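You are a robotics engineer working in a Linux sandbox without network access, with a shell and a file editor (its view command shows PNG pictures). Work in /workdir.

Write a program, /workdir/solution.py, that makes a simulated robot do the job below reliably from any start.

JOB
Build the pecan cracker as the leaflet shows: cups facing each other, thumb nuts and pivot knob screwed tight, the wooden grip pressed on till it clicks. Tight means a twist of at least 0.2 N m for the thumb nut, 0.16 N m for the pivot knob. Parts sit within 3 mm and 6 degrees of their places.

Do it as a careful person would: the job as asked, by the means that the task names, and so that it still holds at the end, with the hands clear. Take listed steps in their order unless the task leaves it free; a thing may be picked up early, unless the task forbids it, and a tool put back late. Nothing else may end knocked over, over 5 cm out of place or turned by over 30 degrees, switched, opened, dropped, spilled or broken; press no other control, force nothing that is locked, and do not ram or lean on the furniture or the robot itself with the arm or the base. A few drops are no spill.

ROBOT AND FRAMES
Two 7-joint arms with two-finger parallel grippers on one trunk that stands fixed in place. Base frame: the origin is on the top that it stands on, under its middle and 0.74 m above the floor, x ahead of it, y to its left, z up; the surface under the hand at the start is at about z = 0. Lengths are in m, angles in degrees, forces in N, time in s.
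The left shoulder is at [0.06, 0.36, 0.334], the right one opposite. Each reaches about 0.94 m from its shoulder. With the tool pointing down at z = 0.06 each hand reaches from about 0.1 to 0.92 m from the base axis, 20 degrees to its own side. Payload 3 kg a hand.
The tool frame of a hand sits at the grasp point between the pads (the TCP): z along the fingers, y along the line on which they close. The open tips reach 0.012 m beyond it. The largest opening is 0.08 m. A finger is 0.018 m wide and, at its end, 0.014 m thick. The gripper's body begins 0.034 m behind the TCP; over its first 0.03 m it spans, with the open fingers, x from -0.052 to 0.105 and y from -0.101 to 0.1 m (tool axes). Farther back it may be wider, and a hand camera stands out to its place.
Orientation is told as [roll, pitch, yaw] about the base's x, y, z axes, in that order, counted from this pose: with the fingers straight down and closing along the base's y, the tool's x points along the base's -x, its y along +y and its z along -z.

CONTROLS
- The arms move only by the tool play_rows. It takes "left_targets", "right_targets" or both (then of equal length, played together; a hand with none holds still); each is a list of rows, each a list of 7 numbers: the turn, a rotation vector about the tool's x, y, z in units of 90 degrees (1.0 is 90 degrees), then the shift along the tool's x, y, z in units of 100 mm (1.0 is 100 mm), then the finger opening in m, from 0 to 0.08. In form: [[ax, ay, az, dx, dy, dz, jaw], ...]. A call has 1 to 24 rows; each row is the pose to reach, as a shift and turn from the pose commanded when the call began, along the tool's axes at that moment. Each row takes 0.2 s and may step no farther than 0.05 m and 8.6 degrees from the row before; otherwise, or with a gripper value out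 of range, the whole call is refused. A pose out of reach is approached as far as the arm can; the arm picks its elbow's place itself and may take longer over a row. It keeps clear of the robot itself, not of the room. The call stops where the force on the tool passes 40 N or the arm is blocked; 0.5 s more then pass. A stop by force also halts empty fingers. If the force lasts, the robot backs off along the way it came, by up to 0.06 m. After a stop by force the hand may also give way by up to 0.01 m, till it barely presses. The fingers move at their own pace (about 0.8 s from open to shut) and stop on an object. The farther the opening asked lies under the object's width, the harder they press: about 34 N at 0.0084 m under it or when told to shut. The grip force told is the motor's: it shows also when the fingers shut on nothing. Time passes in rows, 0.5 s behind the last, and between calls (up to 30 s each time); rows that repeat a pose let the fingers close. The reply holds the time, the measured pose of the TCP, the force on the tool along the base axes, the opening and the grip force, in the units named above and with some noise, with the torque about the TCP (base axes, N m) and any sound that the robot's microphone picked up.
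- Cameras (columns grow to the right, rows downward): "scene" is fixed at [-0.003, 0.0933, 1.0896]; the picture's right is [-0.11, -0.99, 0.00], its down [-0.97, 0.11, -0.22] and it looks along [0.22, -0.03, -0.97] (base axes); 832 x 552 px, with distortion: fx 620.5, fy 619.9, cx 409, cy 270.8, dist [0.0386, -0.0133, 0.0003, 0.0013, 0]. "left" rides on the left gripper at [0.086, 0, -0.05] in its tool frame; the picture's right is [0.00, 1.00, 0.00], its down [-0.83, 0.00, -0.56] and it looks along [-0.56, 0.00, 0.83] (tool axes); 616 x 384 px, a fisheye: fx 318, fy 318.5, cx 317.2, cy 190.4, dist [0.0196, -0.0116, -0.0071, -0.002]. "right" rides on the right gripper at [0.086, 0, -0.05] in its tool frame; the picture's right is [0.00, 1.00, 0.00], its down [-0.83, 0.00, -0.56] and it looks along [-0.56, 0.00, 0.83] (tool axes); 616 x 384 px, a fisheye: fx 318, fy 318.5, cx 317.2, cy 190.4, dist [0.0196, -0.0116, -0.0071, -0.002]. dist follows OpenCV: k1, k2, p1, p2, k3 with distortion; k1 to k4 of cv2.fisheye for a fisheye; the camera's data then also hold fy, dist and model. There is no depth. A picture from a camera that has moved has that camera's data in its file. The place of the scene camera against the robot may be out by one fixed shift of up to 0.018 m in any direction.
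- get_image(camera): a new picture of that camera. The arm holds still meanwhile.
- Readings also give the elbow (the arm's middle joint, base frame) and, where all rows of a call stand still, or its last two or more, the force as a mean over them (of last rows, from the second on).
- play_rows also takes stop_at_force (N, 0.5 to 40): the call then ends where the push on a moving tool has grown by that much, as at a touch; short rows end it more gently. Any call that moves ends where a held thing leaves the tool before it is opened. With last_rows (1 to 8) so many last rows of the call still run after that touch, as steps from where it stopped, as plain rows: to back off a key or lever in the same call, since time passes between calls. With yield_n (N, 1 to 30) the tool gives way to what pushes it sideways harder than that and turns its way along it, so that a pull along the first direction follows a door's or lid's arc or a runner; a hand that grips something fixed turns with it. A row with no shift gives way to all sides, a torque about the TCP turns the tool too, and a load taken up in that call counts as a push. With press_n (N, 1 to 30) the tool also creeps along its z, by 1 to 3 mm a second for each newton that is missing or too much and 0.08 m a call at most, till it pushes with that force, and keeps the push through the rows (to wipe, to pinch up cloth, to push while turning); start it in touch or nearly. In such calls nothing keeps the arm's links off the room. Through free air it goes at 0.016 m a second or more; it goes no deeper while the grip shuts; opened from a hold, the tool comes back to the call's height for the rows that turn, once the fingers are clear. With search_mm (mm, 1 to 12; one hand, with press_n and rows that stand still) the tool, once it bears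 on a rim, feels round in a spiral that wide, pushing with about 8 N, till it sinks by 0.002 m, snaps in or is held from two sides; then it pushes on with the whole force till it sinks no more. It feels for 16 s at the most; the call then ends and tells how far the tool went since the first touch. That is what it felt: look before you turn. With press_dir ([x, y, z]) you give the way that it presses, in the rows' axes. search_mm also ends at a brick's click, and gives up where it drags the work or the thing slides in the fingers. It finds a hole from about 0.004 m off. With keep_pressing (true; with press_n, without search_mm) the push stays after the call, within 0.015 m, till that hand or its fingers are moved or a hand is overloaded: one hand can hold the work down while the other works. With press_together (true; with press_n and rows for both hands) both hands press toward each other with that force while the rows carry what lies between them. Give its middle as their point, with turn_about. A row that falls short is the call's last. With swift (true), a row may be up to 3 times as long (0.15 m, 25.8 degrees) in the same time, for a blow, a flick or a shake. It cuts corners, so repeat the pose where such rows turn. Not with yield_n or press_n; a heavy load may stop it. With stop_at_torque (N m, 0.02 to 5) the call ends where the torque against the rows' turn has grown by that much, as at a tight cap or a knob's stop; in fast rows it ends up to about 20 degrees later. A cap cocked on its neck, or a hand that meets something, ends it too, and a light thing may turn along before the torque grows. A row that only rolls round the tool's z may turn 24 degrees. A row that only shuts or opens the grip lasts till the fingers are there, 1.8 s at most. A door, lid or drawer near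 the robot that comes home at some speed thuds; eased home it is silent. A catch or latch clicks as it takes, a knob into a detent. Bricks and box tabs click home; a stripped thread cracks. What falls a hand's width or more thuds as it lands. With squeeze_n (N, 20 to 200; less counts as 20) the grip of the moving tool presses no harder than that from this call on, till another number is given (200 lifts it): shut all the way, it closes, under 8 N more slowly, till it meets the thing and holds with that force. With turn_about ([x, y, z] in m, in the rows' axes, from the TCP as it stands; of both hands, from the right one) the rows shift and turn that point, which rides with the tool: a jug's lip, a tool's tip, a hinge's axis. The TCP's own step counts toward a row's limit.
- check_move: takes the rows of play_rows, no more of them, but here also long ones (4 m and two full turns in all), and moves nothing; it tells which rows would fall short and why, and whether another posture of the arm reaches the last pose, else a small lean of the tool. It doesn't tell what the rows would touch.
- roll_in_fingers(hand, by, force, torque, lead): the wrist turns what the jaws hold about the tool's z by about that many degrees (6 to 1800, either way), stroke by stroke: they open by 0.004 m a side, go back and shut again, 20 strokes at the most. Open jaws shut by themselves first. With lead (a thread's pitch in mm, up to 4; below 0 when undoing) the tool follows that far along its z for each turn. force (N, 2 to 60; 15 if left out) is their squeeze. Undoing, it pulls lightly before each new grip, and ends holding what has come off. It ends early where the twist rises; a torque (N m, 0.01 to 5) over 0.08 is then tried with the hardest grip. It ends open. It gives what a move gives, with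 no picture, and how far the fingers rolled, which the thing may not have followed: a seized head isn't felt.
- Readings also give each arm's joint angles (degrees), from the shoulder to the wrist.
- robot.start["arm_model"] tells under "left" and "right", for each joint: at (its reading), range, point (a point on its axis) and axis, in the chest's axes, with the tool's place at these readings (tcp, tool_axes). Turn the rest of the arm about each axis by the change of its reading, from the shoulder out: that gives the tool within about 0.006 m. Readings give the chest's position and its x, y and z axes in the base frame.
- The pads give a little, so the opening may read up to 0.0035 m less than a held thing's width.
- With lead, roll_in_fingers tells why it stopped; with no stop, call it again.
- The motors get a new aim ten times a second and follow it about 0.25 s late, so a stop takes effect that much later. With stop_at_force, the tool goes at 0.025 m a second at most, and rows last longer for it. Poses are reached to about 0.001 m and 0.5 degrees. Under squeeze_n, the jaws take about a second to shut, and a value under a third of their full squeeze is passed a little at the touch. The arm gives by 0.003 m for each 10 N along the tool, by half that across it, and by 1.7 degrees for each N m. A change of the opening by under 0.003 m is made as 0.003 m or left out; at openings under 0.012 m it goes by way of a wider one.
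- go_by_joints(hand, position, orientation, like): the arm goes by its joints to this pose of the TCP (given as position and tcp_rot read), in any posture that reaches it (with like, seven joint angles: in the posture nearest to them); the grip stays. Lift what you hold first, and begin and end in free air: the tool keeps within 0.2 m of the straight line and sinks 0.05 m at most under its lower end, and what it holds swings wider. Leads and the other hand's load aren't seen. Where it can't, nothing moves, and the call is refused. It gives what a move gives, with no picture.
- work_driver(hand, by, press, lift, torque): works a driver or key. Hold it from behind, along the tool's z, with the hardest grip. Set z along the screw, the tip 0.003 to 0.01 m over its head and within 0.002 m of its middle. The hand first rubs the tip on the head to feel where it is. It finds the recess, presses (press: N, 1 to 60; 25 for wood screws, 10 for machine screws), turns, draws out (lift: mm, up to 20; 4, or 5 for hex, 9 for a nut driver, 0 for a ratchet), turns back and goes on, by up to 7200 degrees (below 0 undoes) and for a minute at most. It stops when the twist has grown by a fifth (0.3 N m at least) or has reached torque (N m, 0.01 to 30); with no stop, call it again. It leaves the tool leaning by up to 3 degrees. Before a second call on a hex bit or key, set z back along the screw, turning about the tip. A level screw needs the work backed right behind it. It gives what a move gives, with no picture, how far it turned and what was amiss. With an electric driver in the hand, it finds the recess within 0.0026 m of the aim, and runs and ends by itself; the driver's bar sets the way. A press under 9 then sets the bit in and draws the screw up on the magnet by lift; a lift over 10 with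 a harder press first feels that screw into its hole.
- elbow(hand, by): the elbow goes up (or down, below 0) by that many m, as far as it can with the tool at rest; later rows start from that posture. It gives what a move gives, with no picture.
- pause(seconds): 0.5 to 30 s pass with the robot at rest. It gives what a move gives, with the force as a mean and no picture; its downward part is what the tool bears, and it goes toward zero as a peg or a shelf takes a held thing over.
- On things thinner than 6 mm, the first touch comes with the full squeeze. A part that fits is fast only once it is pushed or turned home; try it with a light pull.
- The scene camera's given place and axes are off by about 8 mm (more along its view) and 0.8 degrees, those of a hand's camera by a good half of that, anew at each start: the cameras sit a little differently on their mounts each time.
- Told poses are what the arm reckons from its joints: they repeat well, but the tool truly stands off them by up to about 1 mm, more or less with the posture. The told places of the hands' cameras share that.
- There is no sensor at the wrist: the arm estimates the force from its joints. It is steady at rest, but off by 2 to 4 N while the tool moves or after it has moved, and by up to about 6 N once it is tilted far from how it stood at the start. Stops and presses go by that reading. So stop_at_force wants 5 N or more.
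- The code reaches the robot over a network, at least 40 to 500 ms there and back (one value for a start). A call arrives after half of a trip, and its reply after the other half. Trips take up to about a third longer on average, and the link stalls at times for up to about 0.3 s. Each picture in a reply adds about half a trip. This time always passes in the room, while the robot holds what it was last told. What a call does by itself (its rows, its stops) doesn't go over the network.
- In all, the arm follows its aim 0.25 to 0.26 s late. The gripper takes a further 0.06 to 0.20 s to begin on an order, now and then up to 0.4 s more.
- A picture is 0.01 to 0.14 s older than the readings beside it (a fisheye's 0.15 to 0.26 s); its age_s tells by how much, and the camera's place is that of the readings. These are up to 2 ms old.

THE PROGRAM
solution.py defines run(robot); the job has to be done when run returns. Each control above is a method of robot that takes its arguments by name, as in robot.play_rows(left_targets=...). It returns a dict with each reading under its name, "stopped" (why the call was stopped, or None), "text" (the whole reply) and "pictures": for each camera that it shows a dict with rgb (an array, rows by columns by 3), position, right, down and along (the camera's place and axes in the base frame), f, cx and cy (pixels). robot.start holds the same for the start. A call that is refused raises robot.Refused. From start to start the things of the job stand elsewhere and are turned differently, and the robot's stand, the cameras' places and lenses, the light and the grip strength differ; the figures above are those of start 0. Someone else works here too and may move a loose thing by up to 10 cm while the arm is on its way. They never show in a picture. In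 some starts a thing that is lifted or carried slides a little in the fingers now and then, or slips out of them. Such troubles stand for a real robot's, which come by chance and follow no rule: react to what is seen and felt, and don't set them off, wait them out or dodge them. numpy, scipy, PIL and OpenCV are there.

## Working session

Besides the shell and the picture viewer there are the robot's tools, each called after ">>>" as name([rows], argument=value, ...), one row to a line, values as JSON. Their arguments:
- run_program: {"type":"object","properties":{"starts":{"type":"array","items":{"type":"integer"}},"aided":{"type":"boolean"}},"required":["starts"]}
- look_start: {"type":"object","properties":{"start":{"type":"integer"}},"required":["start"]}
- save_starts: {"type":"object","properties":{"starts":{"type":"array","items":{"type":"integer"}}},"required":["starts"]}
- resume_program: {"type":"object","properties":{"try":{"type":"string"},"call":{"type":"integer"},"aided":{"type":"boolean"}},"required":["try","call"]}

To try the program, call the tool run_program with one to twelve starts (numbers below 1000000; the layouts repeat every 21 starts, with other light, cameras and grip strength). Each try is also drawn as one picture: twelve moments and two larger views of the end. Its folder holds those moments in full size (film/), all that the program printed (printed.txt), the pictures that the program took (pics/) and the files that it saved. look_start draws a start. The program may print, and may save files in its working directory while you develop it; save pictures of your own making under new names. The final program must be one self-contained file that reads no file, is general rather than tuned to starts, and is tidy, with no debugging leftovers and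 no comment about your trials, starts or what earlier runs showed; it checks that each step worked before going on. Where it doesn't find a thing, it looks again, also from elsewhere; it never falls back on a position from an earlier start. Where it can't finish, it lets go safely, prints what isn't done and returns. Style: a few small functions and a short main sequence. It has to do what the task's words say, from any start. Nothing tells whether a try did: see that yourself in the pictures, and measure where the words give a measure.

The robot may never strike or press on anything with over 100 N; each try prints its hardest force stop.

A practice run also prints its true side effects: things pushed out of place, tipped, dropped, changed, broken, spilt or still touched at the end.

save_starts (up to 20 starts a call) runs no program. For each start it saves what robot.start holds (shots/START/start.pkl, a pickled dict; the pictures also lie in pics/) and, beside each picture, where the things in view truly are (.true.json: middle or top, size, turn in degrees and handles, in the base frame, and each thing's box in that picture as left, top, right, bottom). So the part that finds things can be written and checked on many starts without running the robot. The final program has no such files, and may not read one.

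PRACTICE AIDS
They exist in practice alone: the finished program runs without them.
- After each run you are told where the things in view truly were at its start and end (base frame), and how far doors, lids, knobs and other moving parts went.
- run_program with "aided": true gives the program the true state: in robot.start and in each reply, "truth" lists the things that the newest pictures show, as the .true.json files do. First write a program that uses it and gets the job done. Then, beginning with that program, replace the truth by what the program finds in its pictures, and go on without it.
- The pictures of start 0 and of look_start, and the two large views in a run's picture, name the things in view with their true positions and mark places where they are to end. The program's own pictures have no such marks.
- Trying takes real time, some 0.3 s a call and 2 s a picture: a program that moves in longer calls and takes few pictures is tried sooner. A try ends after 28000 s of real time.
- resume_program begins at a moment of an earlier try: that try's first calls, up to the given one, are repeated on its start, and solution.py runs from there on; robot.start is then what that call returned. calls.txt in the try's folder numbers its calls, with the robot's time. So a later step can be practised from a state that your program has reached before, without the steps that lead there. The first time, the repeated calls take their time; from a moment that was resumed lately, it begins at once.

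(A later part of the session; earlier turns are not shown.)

>>> run_program(starts=[0,4,5,10,13,18,20,16], aided=true)

```text
start 0: the program ran to its end; ended at 2106 s after 1245 calls; force stops 0; side effects: none; picture: runs/028_start0/film.png
truly, at the start (base frame, m): cracker base middle [0.355, 0.05, 0.038], turned -90.0 degrees; shell pan middle [0.456, 0.353, 0.006], turned -99.0 degrees; anvil block middle [0.239, 0.307, 0.016], turned -154.0 degrees; ram bar middle [0.147, 0.066, 0.017], turned 159.0 degrees; keeper plate middle [0.117, 0.19, 0.004], turned 15.0 degrees; pivot spacer middle [0.235, -0.095, 0.01], turned -140.0 degrees; cracker lever middle [0.312, -0.176, 0.013], turned -76.0 degrees; toggle link middle [0.514, -0.288, 0.004], turned 125.0 degrees; shell guard middle [0.293, 0.393, 0.029], turned -109.0 degrees; thumb nut middle [0.488, 0.179, 0.007], turned 45.0 degrees; thumb nut middle [0.464, 0.11, 0.007], turned 91.0 degrees; thumb nut middle [0.411, 0.277, 0.007], turned -102.0 degrees; pivot knob middle [0.174, -0.038, 0.008], turned 146.0 degrees; lever grip middle [0.026, -0.18, 0.014], turned -23.0 degrees; leaflet middle [0.631, 0.02, 0.133], turned -90.0 degrees
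truly, at the end (base frame, m): cracker base middle [0.355, 0.05, 0.038], turned -90.0 degrees; shell pan middle [0.355, 0.103, 0.033], turned 90.0 degrees; anvil block middle [0.355, 0.149, 0.043], turned -90.0 degrees; ram bar middle [0.355, 0.034, 0.056], turned -90.0 degrees; keeper plate middle [0.355, 0.037, 0.062], turned 90.0 degrees; pivot spacer middle [0.396, -0.06, 0.037], turned 12.0 degrees; cracker lever middle [0.324, -0.06, 0.06], turned -90.0 degrees; toggle link middle [0.354, -0.032, 0.061], turned 90.0 degrees; shell guard middle [0.355, 0.103, 0.06], turned -90.0 degrees; thumb nut middle [0.383, 0.037, 0.073], turned -124.0 degrees; thumb nut middle [0.327, 0.037, 0.073], turned -57.0 degrees; thumb nut middle [0.355, 0.154, 0.066], turned -32.0 degrees; pivot knob middle [0.396, -0.06, 0.065], turned 90.0 degrees; lever grip middle [0.246, -0.06, 0.077], turned 144.0 degrees
shell pan: it slipped out of the fingers
anvil: it slipped out of the fingers
anvil: it slipped out of the fingers
lever: it slipped out of the fingers
grip: it slipped out of the fingers
shell guard: the hand met something

start 4: the program ran to its end; ended at 3638 s after 1580 calls; force stops 1, the hardest at 40 N; side effects: none; picture: runs/028_start4/film.png
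truly, at the start (base frame, m): cracker base middle [0.364, -0.123, 0.038], turned -85.0 degrees; shell pan middle [0.427, 0.235, 0.006], turned -108.0 degrees; anvil block middle [0.292, 0.164, 0.016], turned 22.0 degrees; ram bar middle [0.166, -0.109, 0.017], turned 3.0 degrees; keeper plate middle [0.105, -0.218, 0.004], turned -47.0 degrees; pivot spacer middle [0.158, -0.497, 0.01], turned 2.0 degrees; cracker lever middle [0.348, -0.462, 0.013], turned -89.0 degrees; toggle link middle [0.419, -0.348, 0.004], turned -42.0 degrees; shell guard middle [0.153, 0.016, 0.029], turned 13.0 degrees; thumb nut middle [0.144, 0.144, 0.007], turned 19.0 degrees; thumb nut middle [0.237, -0.221, 0.007], turned 75.0 degrees; thumb nut middle [0.307, 0.1, 0.007], turned 52.0 degrees; pivot knob middle [0.335, -0.348, 0.008], turned -119.0 degrees; lever grip middle [0.321, -0.574, 0.014], turned -143.0 degrees; leaflet middle [0.606, -0.146, 0.133], turned -88.0 degrees
truly, at the end (base frame, m): cracker base middle [0.363, -0.123, 0.038], turned -86.0 degrees; shell pan middle [0.358, -0.068, 0.033], turned 94.0 degrees; anvil block middle [0.355, -0.024, 0.043], turned -86.0 degrees; ram bar middle [0.364, -0.138, 0.056], turned -86.0 degrees; keeper plate middle [0.364, -0.137, 0.062], turned -87.0 degrees; pivot spacer middle [0.412, -0.23, 0.037], turned -23.0 degrees; cracker lever middle [0.341, -0.235, 0.06], turned -86.0 degrees; toggle link middle [0.369, -0.205, 0.061], turned 94.0 degrees; shell guard middle [0.359, -0.068, 0.06], turned 94.0 degrees; thumb nut middle [0.392, -0.134, 0.073], turned -151.0 degrees; thumb nut middle [0.356, -0.019, 0.066], turned 85.0 degrees; thumb nut middle [0.336, -0.138, 0.073], turned -172.0 degrees; pivot knob middle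 [0.413, -0.23, 0.065], turned -1.0 degrees; lever grip middle [0.264, -0.24, 0.077], turned 44.0 degrees
ram: it slipped out of the fingers
thumb nut: it slipped out of the fingers
thumb nut: the place is out of reach
thumb nut: the place is out of reach
thumb nut: the place is out of reach
thumb nut: it slipped out of the fingers
lever: it slipped out of the fingers
grip: it slipped out of the fingers

start 5: the program ran to its end; ended at 643 s after 356 calls; force stops 0; side effects: none; picture: runs/028_start5/film.png
truly, at the start (base frame, m): cracker base middle [0.355, 0.05, 0.038], turned -90.0 degrees; shell pan middle [0.435, 0.321, 0.006], turned -106.0 degrees; anvil block middle [0.26, 0.468, 0.016], turned 7.0 degrees; ram bar middle [0.207, 0.092, 0.017], turned 14.0 degrees; keeper plate middle [0.134, 0.195, 0.004], turned -23.0 degrees; pivot spacer middle [0.175, -0.003, 0.01], turned -73.0 degrees; cracker lever middle [0.48, -0.023, 0.013], turned 5.0 degrees; toggle link middle [0.144, -0.168, 0.004], turned 48.0 degrees; shell guard middle [0.53, 0.436, 0.029], turned -132.0 degrees; thumb nut middle [0.317, 0.423, 0.007], turned -11.0 degrees; thumb nut middle [0.306, 0.337, 0.007], turned -147.0 degrees; thumb nut middle [0.494, 0.146, 0.007], turned 90.0 degrees; pivot knob middle [0.291, -0.365, 0.008], turned 2.0 degrees; lever grip middle [0.468, -0.225, 0.014], turned 62.0 degrees; leaflet middle [0.635, 0.153, 0.133], turned -88.0 degrees
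truly, at the end (base frame, m): cracker base middle [0.355, 0.05, 0.038], turned -90.0 degrees; shell pan middle [0.355, 0.104, 0.033], turned 90.0 degrees; anvil block middle [0.355, 0.148, 0.043], turned -90.0 degrees; ram bar middle [0.355, 0.035, 0.056], turned -90.0 degrees; keeper plate middle [0.423, 0.292, 0.004], turned -51.0 degrees; pivot spacer middle [0.175, -0.003, 0.01], turned -73.0 degrees; cracker lever middle [0.48, -0.023, 0.013], turned 5.0 degrees; toggle link middle [0.144, -0.168, 0.004], turned 48.0 degrees; shell guard middle [0.53, 0.436, 0.029], turned -132.0 degrees; thumb nut middle [0.317, 0.423, 0.007], turned -11.0 degrees; thumb nut middle [0.306, 0.337, 0.007], turned -147.0 degrees; thumb nut middle [0.494, 0.146, 0.007], turned 90.0 degrees; pivot knob middle [0.291, -0.365, 0.008], turned 2.0 degrees; lever grip middle [0.468, -0.225, 0.014], turned 62.0 degrees; leaflet middle [0.635, 0.153, 0.133], turned -88.0 degrees
anvil: it slipped out of the fingers
anvil: it slipped out of the fingers
ram: it slipped out of the fingers
EXC AttributeError("'NoneType' object has no attribute 'turns'")

start 10: the program ran to its end; ended at 1561 s after 926 calls; force stops 0; side effects: none; picture: runs/028_start10/film.png
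truly, at the start (base frame, m): cracker base middle [0.389, 0.045, 0.038], turned -82.0 degrees; shell pan middle [0.351, 0.301, 0.006], turned -63.0 degrees; anvil block middle [0.254, 0.336, 0.016], turned -179.0 degrees; ram bar middle [0.217, 0.061, 0.017], turned -45.0 degrees; keeper plate middle [0.171, 0.17, 0.004], turned 178.0 degrees; pivot spacer middle [0.239, -0.204, 0.01], turned 112.0 degrees; cracker lever middle [0.387, -0.151, 0.013], turned -91.0 degrees; toggle link middle [0.097, -0.023, 0.004], turned -148.0 degrees; shell guard middle [0.261, 0.478, 0.029], turned 117.0 degrees; thumb nut middle [0.108, 0.23, 0.007], turned 18.0 degrees; thumb nut middle [0.254, 0.142, 0.007], turned 167.0 degrees; thumb nut middle [0.453, 0.315, 0.007], turned 44.0 degrees; pivot knob middle [0.351, -0.27, 0.008], turned -36.0 degrees; lever grip middle [0.228, -0.136, 0.014], turned 131.0 degrees; leaflet middle [0.647, 0.082, 0.133], turned -91.0 degrees
truly, at the end (base frame, m): cracker base middle [0.388, 0.045, 0.038], turned -82.0 degrees; shell pan middle [0.381, 0.098, 0.033], turned -83.0 degrees; anvil block middle [0.375, 0.142, 0.043], turned -82.0 degrees; ram bar middle [0.391, 0.028, 0.056], turned -82.0 degrees; keeper plate middle [0.39, 0.032, 0.062], turned -82.0 degrees; pivot spacer middle [0.444, -0.058, 0.037], turned -44.0 degrees; cracker lever middle [0.374, -0.068, 0.06], turned -82.0 degrees; toggle link middle [0.2, 0.06, 0.004], turned -118.0 degrees; shell guard middle [0.261, 0.478, 0.029], turned 117.0 degrees; thumb nut middle [0.374, 0.148, 0.066], turned -131.0 degrees; thumb nut middle [0.418, 0.036, 0.073], turned -44.0 degrees; thumb nut middle [0.362, 0.028, 0.073], turned 122.0 degrees; pivot knob middle [0.445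, -0.059, 0.065], turned 71.0 degrees; lever grip middle [0.228, -0.136, 0.014], turned 131.0 degrees; leaflet middle [0.647, 0.082, 0.133], turned -91.0 degrees
anvil: it is not where it was
anvil: it slipped out of the fingers
thumb nut: it slipped out of the fingers
lever: it slipped out of the fingers
lever: it slipped out of the fingers
EXC AttributeError("'NoneType' object has no attribute 'turns'")

start 13: the program ran to its end; ended at 1904 s after 1163 calls; force stops 0; side effects: none; picture: runs/028_start13/film.png
truly, at the start (base frame, m): cracker base middle [0.331, -0.051, 0.038], turned -74.0 degrees; shell pan middle [0.582, 0.212, 0.006], turned -91.0 degrees; anvil block middle [0.33, 0.259, 0.016], turned -42.0 degrees; ram bar middle [0.182, 0.149, 0.017], turned -95.0 degrees; keeper plate middle [0.137, -0.182, 0.004], turned 163.0 degrees; pivot spacer middle [0.118, -0.082, 0.01], turned -175.0 degrees; cracker lever middle [0.348, -0.3, 0.013], turned -70.0 degrees; toggle link middle [0.478, -0.06, 0.004], turned -92.0 degrees; shell guard middle [0.281, 0.36, 0.029], turned -86.0 degrees; thumb nut middle [0.518, 0.323, 0.007], turned 126.0 degrees; thumb nut middle [0.035, 0.186, 0.007], turned 92.0 degrees; thumb nut middle [0.195, 0.239, 0.007], turned 45.0 degrees; pivot knob middle [0.377, -0.458, 0.008], turned -129.0 degrees; lever grip middle [0.162, -0.275, 0.014], turned 27.0 degrees; leaflet middle [0.632, -0.115, 0.133], turned -91.0 degrees
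truly, at the end (base frame, m): cracker base middle [0.329, -0.051, 0.038], turned -75.0 degrees; shell pan middle [0.314, 0.0, 0.033], turned 105.0 degrees; anvil block middle [0.303, 0.045, 0.043], turned -75.0 degrees; ram bar middle [0.333, -0.066, 0.056], turned -75.0 degrees; keeper plate middle [0.332, -0.063, 0.062], turned 105.0 degrees; pivot spacer middle [0.398, -0.146, 0.037], turned -117.0 degrees; cracker lever middle [0.329, -0.165, 0.06], turned -75.0 degrees; toggle link middle [0.35, -0.131, 0.061], turned -74.0 degrees; shell guard middle [0.315, -0.001, 0.06], turned 105.0 degrees; thumb nut middle [0.305, -0.071, 0.073], turned -143.0 degrees; thumb nut middle [0.302, 0.049, 0.066], turned 165.0 degrees; thumb nut middle [0.359, -0.056, 0.073], turned -104.0 degrees; pivot knob middle [0.398, -0.146, 0.065], turned -162.0 degrees; lever grip middle [0.254, -0.185, 0.077], turned -32.0 degrees
shell pan: it slipped out of the fingers
anvil: it slipped out of the fingers
keeper plate: it slipped out of the fingers
spacer: it is not where it was

start 18: the program ran to its end; ended at 1784 s after 899 calls; force stops 1, the hardest at 40 N; side effects: none; picture: runs/028_start18/film.png
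truly, at the start (base frame, m): cracker base middle [0.364, 0.161, 0.038], turned -94.0 degrees; shell pan middle [0.392, 0.405, 0.006], turned -105.0 degrees; anvil block middle [0.291, 0.483, 0.016], turned -8.0 degrees; ram bar middle [0.147, 0.251, 0.017], turned 51.0 degrees; keeper plate middle [0.211, 0.095, 0.004], turned 59.0 degrees; pivot spacer middle [0.212, -0.003, 0.01], turned 44.0 degrees; cracker lever middle [0.187, -0.131, 0.013], turned -40.0 degrees; toggle link middle [0.332, -0.09, 0.004], turned 97.0 degrees; shell guard middle [0.381, 0.486, 0.029], turned -106.0 degrees; thumb nut middle [0.237, 0.252, 0.007], turned -81.0 degrees; thumb nut middle [0.51, 0.366, 0.007], turned 37.0 degrees; thumb nut middle [0.252, 0.369, 0.007], turned 54.0 degrees; pivot knob middle [0.372, -0.211, 0.008], turned -96.0 degrees; lever grip middle [0.437, -0.165, 0.014], turned -46.0 degrees; leaflet middle [0.637, 0.029, 0.133], turned -95.0 degrees
truly, at the end (base frame, m): cracker base middle [0.363, 0.161, 0.038], turned -94.0 degrees; shell pan middle [0.367, 0.216, 0.033], turned -94.0 degrees; anvil block middle [0.37, 0.259, 0.043], turned -92.0 degrees; ram bar middle [0.363, 0.147, 0.056], turned -94.0 degrees; keeper plate middle [0.363, 0.149, 0.062], turned -94.0 degrees; pivot spacer middle [0.212, -0.003, 0.01], turned 44.0 degrees; cracker lever middle [0.187, -0.131, 0.013], turned -40.0 degrees; toggle link middle [0.332, -0.09, 0.004], turned 97.0 degrees; shell guard middle [0.381, 0.486, 0.029], turned -106.0 degrees; thumb nut middle [0.237, 0.252, 0.007], turned -81.0 degrees; thumb nut middle [0.51, 0.366, 0.007], turned 37.0 degrees; thumb nut middle [0.501, -0.321, 0.007], turned 33.0 degrees; pivot knob middle [0.372, -0.211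, 0.008], turned -96.0 degrees; lever grip middle [0.437, -0.165, 0.014], turned -46.0 degrees
shell pan: it is not where it was
ram: it slipped out of the fingers
thumb nut: it slipped out of the fingers
thumb nut: it is not on its thread
thumb nut: it is not where it was
thumb nut: it does not get tight
thumb nut: the fingers did not close on it
thumb nut: it is not where it was
thumb nut: the hand cannot turn
thumb nut: the fingers did not close on it
thumb nut: it is not where it was
Stopped at thumb nut: it is not where it was. Not fitted: thumb nut, thumb nut, thumb nut, spacer, lever, pivot knob, toggle link, grip, shell guard

start 20: the program ran to its end; ended at 4391 s after 1886 calls; force stops 2, the hardest at 45 N; side effects: none; picture: runs/028_start20/film.png
truly, at the start (base frame, m): cracker base middle [0.351, 0.057, 0.038], turned -89.0 degrees; shell pan middle [0.125, 0.155, 0.006], turned 65.0 degrees; anvil block middle [0.186, 0.402, 0.016], turned 125.0 degrees; ram bar middle [0.468, 0.072, 0.017], turned -88.0 degrees; keeper plate middle [0.336, -0.159, 0.004], turned 130.0 degrees; pivot spacer middle [0.461, -0.15, 0.01], turned -77.0 degrees; cracker lever middle [0.243, -0.245, 0.013], turned 87.0 degrees; toggle link middle [0.238, -0.166, 0.004], turned 24.0 degrees; shell guard middle [0.526, 0.322, 0.029], turned -5.0 degrees; thumb nut middle [0.259, 0.335, 0.007], turned 82.0 degrees; thumb nut middle [0.399, 0.331, 0.007], turned -31.0 degrees; thumb nut middle [0.377, 0.274, 0.007], turned -126.0 degrees; pivot knob middle [0.116, -0.185, 0.008], turned 103.0 degrees; lever grip middle [0.211, -0.073, 0.014], turned 91.0 degrees; leaflet middle [0.612, 0.038, 0.133], turned -92.0 degrees
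truly, at the end (base frame, m): cracker base middle [0.351, 0.057, 0.038], turned -89.0 degrees; shell pan middle [0.35, 0.111, 0.033], turned 91.0 degrees; anvil block middle [0.349, 0.157, 0.043], turned -90.0 degrees; ram bar middle [0.351, 0.041, 0.056], turned -90.0 degrees; keeper plate middle [0.35, 0.044, 0.062], turned 91.0 degrees; pivot spacer middle [0.395, -0.052, 0.037], turned 12.0 degrees; cracker lever middle [0.323, -0.053, 0.06], turned -89.0 degrees; toggle link middle [0.352, -0.025, 0.061], turned 91.0 degrees; shell guard middle [0.351, 0.111, 0.06], turned -89.0 degrees; thumb nut middle [0.349, 0.161, 0.066], turned 3.0 degrees; thumb nut middle [0.323, 0.044, 0.073], turned 130.0 degrees; thumb nut middle [0.379, 0.044, 0.073], turned -74.0 degrees; pivot knob middle [0.394, -0.052, 0.065], turned -151.0 degrees; lever grip middle [0.245, -0.054, 0.077], turned -44.0 degrees
shell pan: it slipped out of the fingers
shell pan: it slipped out of the fingers
ram: the place is out of reach
ram: the place is out of reach
ram: the place is out of reach
ram: the place is out of reach
ram: the place is out of reach
ram: the hand met something
keeper plate: it slipped out of the fingers
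spacer: it slipped out of the fingers
pivot knob: it slipped out of the fingers
grip: it slipped out of the fingers

start 16: the program ran to its end; ended at 2144 s after 1245 calls; force stops 0; side effects: none; picture: runs/028_start16/film.png
truly, at the start (base frame, m): cracker base middle [0.319, 0.134, 0.038], turned -76.0 degrees; shell pan middle [0.43, 0.404, 0.006], turned 107.0 degrees; anvil block middle [0.358, 0.495, 0.016], turned 172.0 degrees; ram bar middle [0.234, 0.412, 0.017], turned 7.0 degrees; keeper plate middle [0.151, 0.215, 0.004], turned -165.0 degrees; pivot spacer middle [0.447, -0.138, 0.01], turned 76.0 degrees; cracker lever middle [0.486, -0.075, 0.013], turned -82.0 degrees; toggle link middle [0.301, -0.117, 0.004], turned 63.0 degrees; shell guard middle [0.207, 0.518, 0.029], turned 20.0 degrees; thumb nut middle [0.295, 0.525, 0.007], turned -1.0 degrees; thumb nut middle [0.14, 0.08, 0.007], turned -31.0 degrees; thumb nut middle [0.316, 0.339, 0.007], turned -144.0 degrees; pivot knob middle [0.198, -0.26, 0.008], turned -36.0 degrees; lever grip middle [0.083, 0.032, 0.014], turned -171.0 degrees; leaflet middle [0.63, 0.221, 0.133], turned -92.0 degrees
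truly, at the end (base frame, m): cracker base middle [0.319, 0.134, 0.038], turned -77.0 degrees; shell pan middle [0.306, 0.187, 0.033], turned -76.0 degrees; anvil block middle [0.296, 0.23, 0.043], turned -77.0 degrees; ram bar middle [0.323, 0.119, 0.056], turned -76.0 degrees; keeper plate middle [0.322, 0.122, 0.062], turned -76.0 degrees; pivot spacer middle [0.386, 0.037, 0.037], turned -15.0 degrees; cracker lever middle [0.316, 0.02, 0.06], turned -77.0 degrees; toggle link middle [0.339, 0.053, 0.061], turned 103.0 degrees; shell guard middle [0.306, 0.187, 0.06], turned -77.0 degrees; thumb nut middle [0.349, 0.128, 0.073], turned 159.0 degrees; thumb nut middle [0.295, 0.235, 0.066], turned -22.0 degrees; thumb nut middle [0.295, 0.115, 0.073], turned -157.0 degrees; pivot knob middle [0.385, 0.037, 0.065], turned -179.0 degrees; lever grip middle [0.24, 0.003, 0.077], turned -74.0 degrees
ram: it slipped out of the fingers
keeper plate: it slipped out of the fingers
lever: it slipped out of the fingers
grip: it slipped out of the fingers
```

```bash
cd /workdir; for s in 5 10; do grep -B12 -A22 "^Traceback" runs/028_start$s/log.txt | grep -v '^ *[~^]*$' | cut -c1-200 | grep -v "^    look" | tail -28; echo; done
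```

```text
   fit keeper plate [343, 347] (1.5, 1.5, 0.5) -> 0.81 moved [-0.  -0.   0.2] [ 0. -0. -0.]
    > 348 632s r play_rows 1x[ 0.  -0.8 -0.2] {'stop_at_force': 8} @ [420.5 300.   13.7] [0.2, -0.1, -143.2] w47.7 F [2.7, -0.3, 0.6] T 0.05  
    > 349 634s r play_rows 1x[ 0. -0.  0.]  @ [420.7 300.2  15.1] [0.2, 0.0, -143.2] w29.8 F [2.4, -1.0, 3.2] T 0.04  
   fit keeper plate [351] (0.3, 0.5, 0.2) -> 0.79 moved [-0.1  0.3  0. ] [-0.   0.  -0.1]
    > 352 637s r play_rows 4x[  0.    0.2 -65. ]  @ [419.8 299.9  79.9] [0.2, 0.0, -143.3] w29.4 F [0.8, -0.8, -0.7] T 0.07  
# 352 aim right
    > 353 639s r go_by_joints   @ [422.7 283.9  86. ] [0.1, 0.1, -161.9] w0.0 F [2.7, -0.7, 0.8] T -0.06 [62, 52, -1, 77, 1, 52, -138] stopped (right hand): the held thing left the tool; the commanded
    > 354 642s r go_by_joints   @ [357.1  36.9 122. ] [0.3, 0.3, -180.0] w0.0 F [1.4, 0.8, 0.1] T -0.03 [57, 13, -3, 138, 1, 29, -127] 
# 356 check_hold right
Traceback (most recent call last):
  File "solution.py", line 1882, in run
    else: _run(Spy(robot))
  File "solution.py", line 1783, in run
    make_sure(room, part)
  File "solution.py", line 1755, in make_sure
    (true_up if part.fitted else install)(room, part)
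  File "solution.py", line 1851, in g
    try: r=f(*a,**k)
  File "solution.py", line 1676, in install
    goal = aim(room, arm)
  File "solution.py", line 1922, in aim
    return _aim(room,arm)
  File "solution.py", line 1851, in g
    try: r=f(*a,**k)
  File "solution.py", line 1560, in aim
    if check_hold(arm, views[-1]) < 0.35 or angle(inv(way.goal) @ room.seat(part) @ way.hold @ inv(arm.held)) > 12:

   fit toggle link [918] (0.3, 0.5, 0.2) -> 0.80 moved [ 0.1 -0.2  0. ] [ 0.  -0.1  0. ]
    > 919 1551s r play_rows 4x[-16.7   0.  -62.8]  @ [124.   -6.   81.6] [0.1, -15.0, -148.3] w19.4 F [-3.0, -1.0, 0.0] T -0.12  
# 919 set_aside right
   spare_ways right 6 [('r', 1.0, 29), ('r', 1.1, 29), ('r', 1.5, 29)] 1.6s
    > 920 1554s r go_by_joints   @ [164.1  -6.5  82.1] [0.1, -14.9, -148.2] w19.4 F [-2.8, -1.9, 1.5] T -0.04 [26, 10, 43, 154, 4, 31, -146] 
    > 921 1555s r go_by_joints   @ [187.4 -29.4 104.5] [0.1, -14.9, -148.2] w19.4 F [-1.7, 1.1, 0.1] T 0.07 [21, 2, 45, 156, 12, 36, -156] 
    > 922 1557s r go_by_joints   @ [214.8  87.6 120.9] [-0.2, -14.8, -118.0] w19.4 F [-1.7, -1.2, -0.2] T 0.03 [66, 15, 4, 132, 2, 48, -173] 
    > 923 1558s r go_by_joints   @ [214.9  88.   82.6] [-0.2, -15.2, -118.1] w0.0 F [-1.7, -2.3, 2.1] T 0.09 [65, 20, 5, 131, 1, 44, -173] heard: thud | stopped (right hand): the held thing left the t
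    > 924 1559s r go_by_joints   @ [199.   92.4  80.4] [0.2, -15.1, -88.0] w0.0 F [-1.3, -1.4, 3.2] T -0.02 [48, 22, 25, 131, -20, 45, -183] 
# 926 check_hold right
Traceback (most recent call last):
  File "solution.py", line 1882, in run
    else: _run(Spy(robot))
  File "solution.py", line 1783, in run
    make_sure(room, part)
  File "solution.py", line 1755, in make_sure
    (true_up if part.fitted else install)(room, part)
  File "solution.py", line 1851, in g
    try: r=f(*a,**k)
  File "solution.py", line 1674, in install
    arm = fetch(room, part)
  File "solution.py", line 1543, in fetch
    relocate(room, part, rough)
  File "solution.py", line 1507, in relocate
    set_aside(room, arm)
  File "solution.py", line 1851, in g
    try: r=f(*a,**k)
```

```bash
cd /workdir && grep -h "best_sighting\|@@\|!! TROUBLE in \(install\|recover\|true_up\)" runs/028_start{0,13,16,5,10}/log.txt | cut -c1-230
```

```text
!! TROUBLE in install shell pan : it slipped out of the fingers
   best_sighting shell pan [90, 93] 0.74 ([466.0, 348.0, 5.0], 'lean 0', array([0., 0., 1.])) | TRUE [([0.467, 0.348, 0.006], -96.0, 0)] 4.0s
@@ DROP anvil [368. 140. 140.]
!! TROUBLE in install anvil : it slipped out of the fingers
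   best_sighting anvil [182, 185] 0.69 ([401.0, 89.0, 49.0], 'lean 90', array([ 0., -1., -0.])) | TRUE [([0.392, 0.097, 0.054], 124.0, 180)] 6.4s
   best_sighting anvil [188, 191, 182, 185] 0.59 ([395.0, 94.0, 48.0], 'lean 90', array([-1.,  0., -0.])) | TRUE [([0.392, 0.097, 0.054], 124.0, 180)] 7.7s
!! TROUBLE in install anvil : it slipped out of the fingers
   best_sighting anvil [211, 214] 0.57 ([390.0, 94.0, 46.0], 'lean 93', array([-1.  , -0.02, -0.04])) | TRUE [([0.39, 0.096, 0.054], 125.0, 180)] 5.4s
   best_sighting anvil [251, 254] 0.81 ([405.0, -322.0, 25.0], 'lean 90', array([ 1., -0.,  0.])) | TRUE [([0.406, -0.322, 0.025], 157.0, 90)] 4.9s
   best_sighting anvil [293, 296] 0.75 ([440.0, -380.0, 16.0], 'lean 0', array([0., 0., 1.])) | TRUE [([0.442, -0.38, 0.016], 157.0, 0)] 4.9s
@@ DROP lever [ 331. -170.   82.]
!! TROUBLE in install lever : it slipped out of the fingers
   best_sighting lever [789, 792] 0.75 ([311.0, -174.0, 13.0], 'lean 0', array([-0., -0.,  1.])) | TRUE [([0.312, -0.175, 0.013], -68.0, 0)] 13.0s
   best_sighting grip [1044, 1047] 0.72 ([31.0, -173.0, 14.0], 'lean 77', array([-0.97, -0.05,  0.22])) | TRUE [([0.032, -0.173, 0.013], 46.0, 76)] 1.4s
   best_sighting grip [1050, 1053, 1044, 1047] 0.84 ([31.0, -173.0, 14.0], 'lean 77', array([-0.97, -0.05,  0.22])) | TRUE [([0.032, -0.173, 0.013], 46.0, 76)] 2.1s
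   best_sighting grip [1082, 1085] 0.69 ([359.0, -193.0, 14.0], 'lean 90', array([-0.87, -0.5 , -0.  ])) | TRUE [([0.36, -0.193, 0.014], 104.0, 90)] 1.5s
@@ DROP grip [ 355. -194.  102.]
!! TROUBLE in install grip : it slipped out of the fingers
   best_sighting grip [1112, 1115] 0.74 ([321.0, -249.0, 14.0], 'lean 90', array([-1., -0., -0.])) | TRUE [([0.322, -0.249, 0.014], 123.0, 90)] 1.4s
   best_sighting grip [1118, 1121, 1112, 1115] 0.80 ([321.0, -249.0, 14.0], 'lean 90', array([-1., -0., -0.])) | TRUE [([0.322, -0.249, 0.014], 123.0, 90)] 2.0s
!! TROUBLE in install shell guard : the hand met something
   best_sighting shell guard [1180, 1183] 0.87 ([347.0, 380.0, 27.0], 'lean 0', array([-0., -0.,  1.])) | TRUE [([0.348, 0.38, 0.029], -109.0, 0)] 4.9s
   best_sighting shell guard [1186, 1189, 1180, 1183] 0.89 ([347.0, 380.0, 28.0], 'lean 0', array([-0., -0.,  1.])) | TRUE [([0.348, 0.38, 0.029], -109.0, 0)] 6.4s
@@ DROP shell pan [598. 211.  82.]
!! TROUBLE in install shell pan : it slipped out of the fingers
   best_sighting shell pan [93, 96] 0.90 ([579.0, 212.0, 4.0], 'lean 0', array([0., 0., 1.])) | TRUE [([0.581, 0.213, 0.006], -92.0, 0)] 4.2s
@@ DROP anvil [311.  52. 140.]
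!! TROUBLE in install anvil : it slipped out of the fingers
   best_sighting anvil [163, 166] 0.83 ([419.0, 91.0, 19.0], 'lean 90', array([ 0.,  1., -0.])) | TRUE [([0.419, 0.092, 0.02], -57.0, 90)] 6.0s
   best_sighting anvil [169, 172, 163, 166] 0.79 ([419.0, 91.0, 20.0], 'lean 90', array([0., 1., 0.])) | TRUE [([0.419, 0.092, 0.02], -57.0, 90)] 5.9s
   best_sighting anvil [197, 200] 0.81 ([460.0, 140.0, 16.0], 'lean 0', array([0., 0., 1.])) | TRUE [([0.46, 0.14, 0.016], 31.0, 0)] 4.6s
@@ DROP keeper plate [ 136. -181.   81.]
!! TROUBLE in install keeper plate : it slipped out of the fingers
   best_sighting keeper plate [290, 295] 0.90 ([136.0, -181.0, 4.0], 'lean 0', array([ 0., -0.,  1.])) | TRUE [([0.137, -0.181, 0.004], 164.0, 0)] 3.1s
!! TROUBLE in install spacer : it is not where it was
   best_sighting spacer [716, 719] 0.90 ([157.0, -2.0, 10.0], 'lean 0', array([0., 0., 1.])) | TRUE [([0.159, -0.002, 0.01], -176.0, 0)] 1.6s
   best_sighting spacer [722, 725, 716, 719] 0.92 ([157.0, -2.0, 10.0], 'lean 0', array([0., 0., 1.])) | TRUE [([0.159, -0.002, 0.01], -176.0, 0)] 2.6s
!! TROUBLE in install ram : it slipped out of the fingers
   best_sighting ram [225, 228] 0.84 ([236.0, 413.0, 17.0], 'lean 0', array([0., 0., 1.])) | TRUE [([0.235, 0.413, 0.017], 2.0, 0)] 6.7s
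@@ DROP keeper plate [440. 359.  99.]
!! TROUBLE in install keeper plate : it slipped out of the fingers
   best_sighting keeper plate [337, 340] 0.86 ([447.0, 364.0, 4.0], 'lean 180', array([-0.,  0., -1.])) | TRUE [([0.447, 0.364, 0.004], 158.0, 0)] 4.1s
   best_sighting keeper plate [367, 370] 0.84 ([385.0, 404.0, 4.0], 'lean 180', array([-0.,  0., -1.])) | TRUE [([0.384, 0.404, 0.004], 158.0, 0)] 3.5s
   best_sighting keeper plate [373, 376, 367, 370] 0.88 ([385.0, 404.0, 3.0], 'lean 180', array([ 0.,  0., -1.])) | TRUE [([0.384, 0.404, 0.004], 158.0, 0)] 4.3s
   best_sighting keeper plate [407, 410] 0.78 ([400.0, 423.0, 40.0], 'lean 90', array([-0., -1.,  0.])) | TRUE [([0.4, 0.423, 0.04], -173.0, 90)] 3.5s
   best_sighting keeper plate [444, 447] 0.83 ([401.0, 420.0, 4.0], 'lean 0', array([-0., -0.,  1.])) | TRUE [([0.4, 0.42, 0.004], 7.0, 0)] 3.5s
@@ DROP lever [491. -73.  80.]
!! TROUBLE in install lever : it slipped out of the fingers
   best_sighting lever [828, 831] 0.71 ([486.0, -73.0, 13.0], 'lean 0', array([ 0., -0.,  1.])) | TRUE [([0.485, -0.073, 0.013], -81.0, 0)] 12.9s
@@ DROP grip [90. 33. 84.]
!! TROUBLE in install grip : it slipped out of the fingers
   best_sighting grip [1096, 1100] 0.33 ([78.0, 31.0, 16.0], 'lean 90', array([-1., -0., -0.])) | TRUE [([0.076, 0.031, 0.014], 100.0, 90)] 1.3s
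   best_sighting grip [1107, 1111] 0.62 ([76.0, 32.0, 14.0], 'lean 90', array([-1., -0.,  0.])) | TRUE [([0.076, 0.031, 0.014], 100.0, 90)] 1.9s
   best_sighting grip [1114, 1117, 1107, 1111] 0.72 ([76.0, 31.0, 14.0], 'lean 90', array([-1., -0., -0.])) | TRUE [([0.076, 0.031, 0.014], 100.0, 90)] 1.8s
@@ DROP anvil [415. 379.  91.]
!! TROUBLE in install anvil : it slipped out of the fingers
   best_sighting anvil [150, 153] 0.73 ([419.0, 379.0, 16.0], 'lean 0', array([ 0., -0.,  1.])) | TRUE [([0.418, 0.379, 0.016], 6.0, 0)] 4.8s
!! TROUBLE in install anvil : it slipped out of the fingers
   best_sighting anvil [172, 175] 0.75 ([417.0, 379.0, 16.0], 'lean 0', array([ 0.01, -0.  ,  1.  ])) | TRUE [([0.416, 0.379, 0.016], 4.0, 0)] 4.7s
@@ DROP ram [352.  -1. 118.]
!! TROUBLE in install ram : it slipped out of the fingers
   best_sighting ram [264, 267] 0.77 ([357.0, -12.0, 54.0], 'lean 11', array([-0.19,  0.01,  0.98])) | TRUE [([0.356, -0.012, 0.053], -89.0, 11)] 7.4s
   best_sighting ram [270, 273, 264, 267] 0.81 ([357.0, -11.0, 53.0], 'lean 11', array([-0.19,  0.01,  0.98])) | TRUE [([0.356, -0.012, 0.053], -89.0, 11)] 11.0s
!! TROUBLE in install anvil : it is not where it was
   best_sighting anvil [122, 127] 0.76 ([255.0, 336.0, 16.0], 'lean 0', array([-0.,  0.,  1.])) | TRUE [([0.254, 0.336, 0.016], -179.0, 0)] 5.0s
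@@ DROP anvil [258. 337. 102.]
!! TROUBLE in install anvil : it slipped out of the fingers
   best_sighting anvil [152, 155] 0.78 ([264.0, 332.0, 16.0], 'lean 0', array([0., 0., 1.])) | TRUE [([0.264, 0.331, 0.016], 178.0, 0)] 4.9s
@@ DROP thumb nut [220.  59.  80.]
!! TROUBLE in install thumb nut : it slipped out of the fingers
   best_sighting thumb nut [326, 329] 0.76 ([220.0, 60.0, 7.0], 'lean 0', array([-0.,  0.,  1.])) | TRUE [([0.22, 0.059, 0.007], 18.0, 0), ([0.254, 0.142, 0.007], 167.0, 0), ([0.453, 0.315, 0.007], 44.0, 0)] 1.5s
@@ DROP lever [356. -96. 126.]
!! TROUBLE in install lever : it slipped out of the fingers
   best_sighting lever [641, 644] 0.63 ([347.0, -151.0, 12.0], 'lean 89', array([-1.  ,  0.05,  0.01])) | TRUE [([0.346, -0.152, 0.012], -3.0, 90)] 13.6s
   best_sighting lever [647, 650, 641, 644] 0.72 ([347.0, -151.0, 12.0], 'lean 89', array([-1.  ,  0.05,  0.01])) | TRUE [([0.346, -0.152, 0.012], -3.0, 90)] 17.6s
!! TROUBLE in install lever : it slipped out of the fingers
   best_sighting lever [672, 675] 0.72 ([346.0, -151.0, 13.0], 'lean 89', array([-1.  ,  0.05,  0.02])) | TRUE [([0.346, -0.152, 0.012], -2.0, 90)] 12.6s
   best_sighting lever [702, 705] 0.67 ([556.0, -236.0, 13.0], 'lean 0', array([-0., -0.,  1.])) | TRUE [([0.555, -0.238, 0.013], 36.0, 0)] 11.8s
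   best_sighting lever [708, 712, 702, 705] 0.68 ([556.0, -236.0, 13.0], 'lean 0', array([-0.,  0.,  1.])) | TRUE [([0.555, -0.238, 0.013], 36.0, 0)] 14.6s
```

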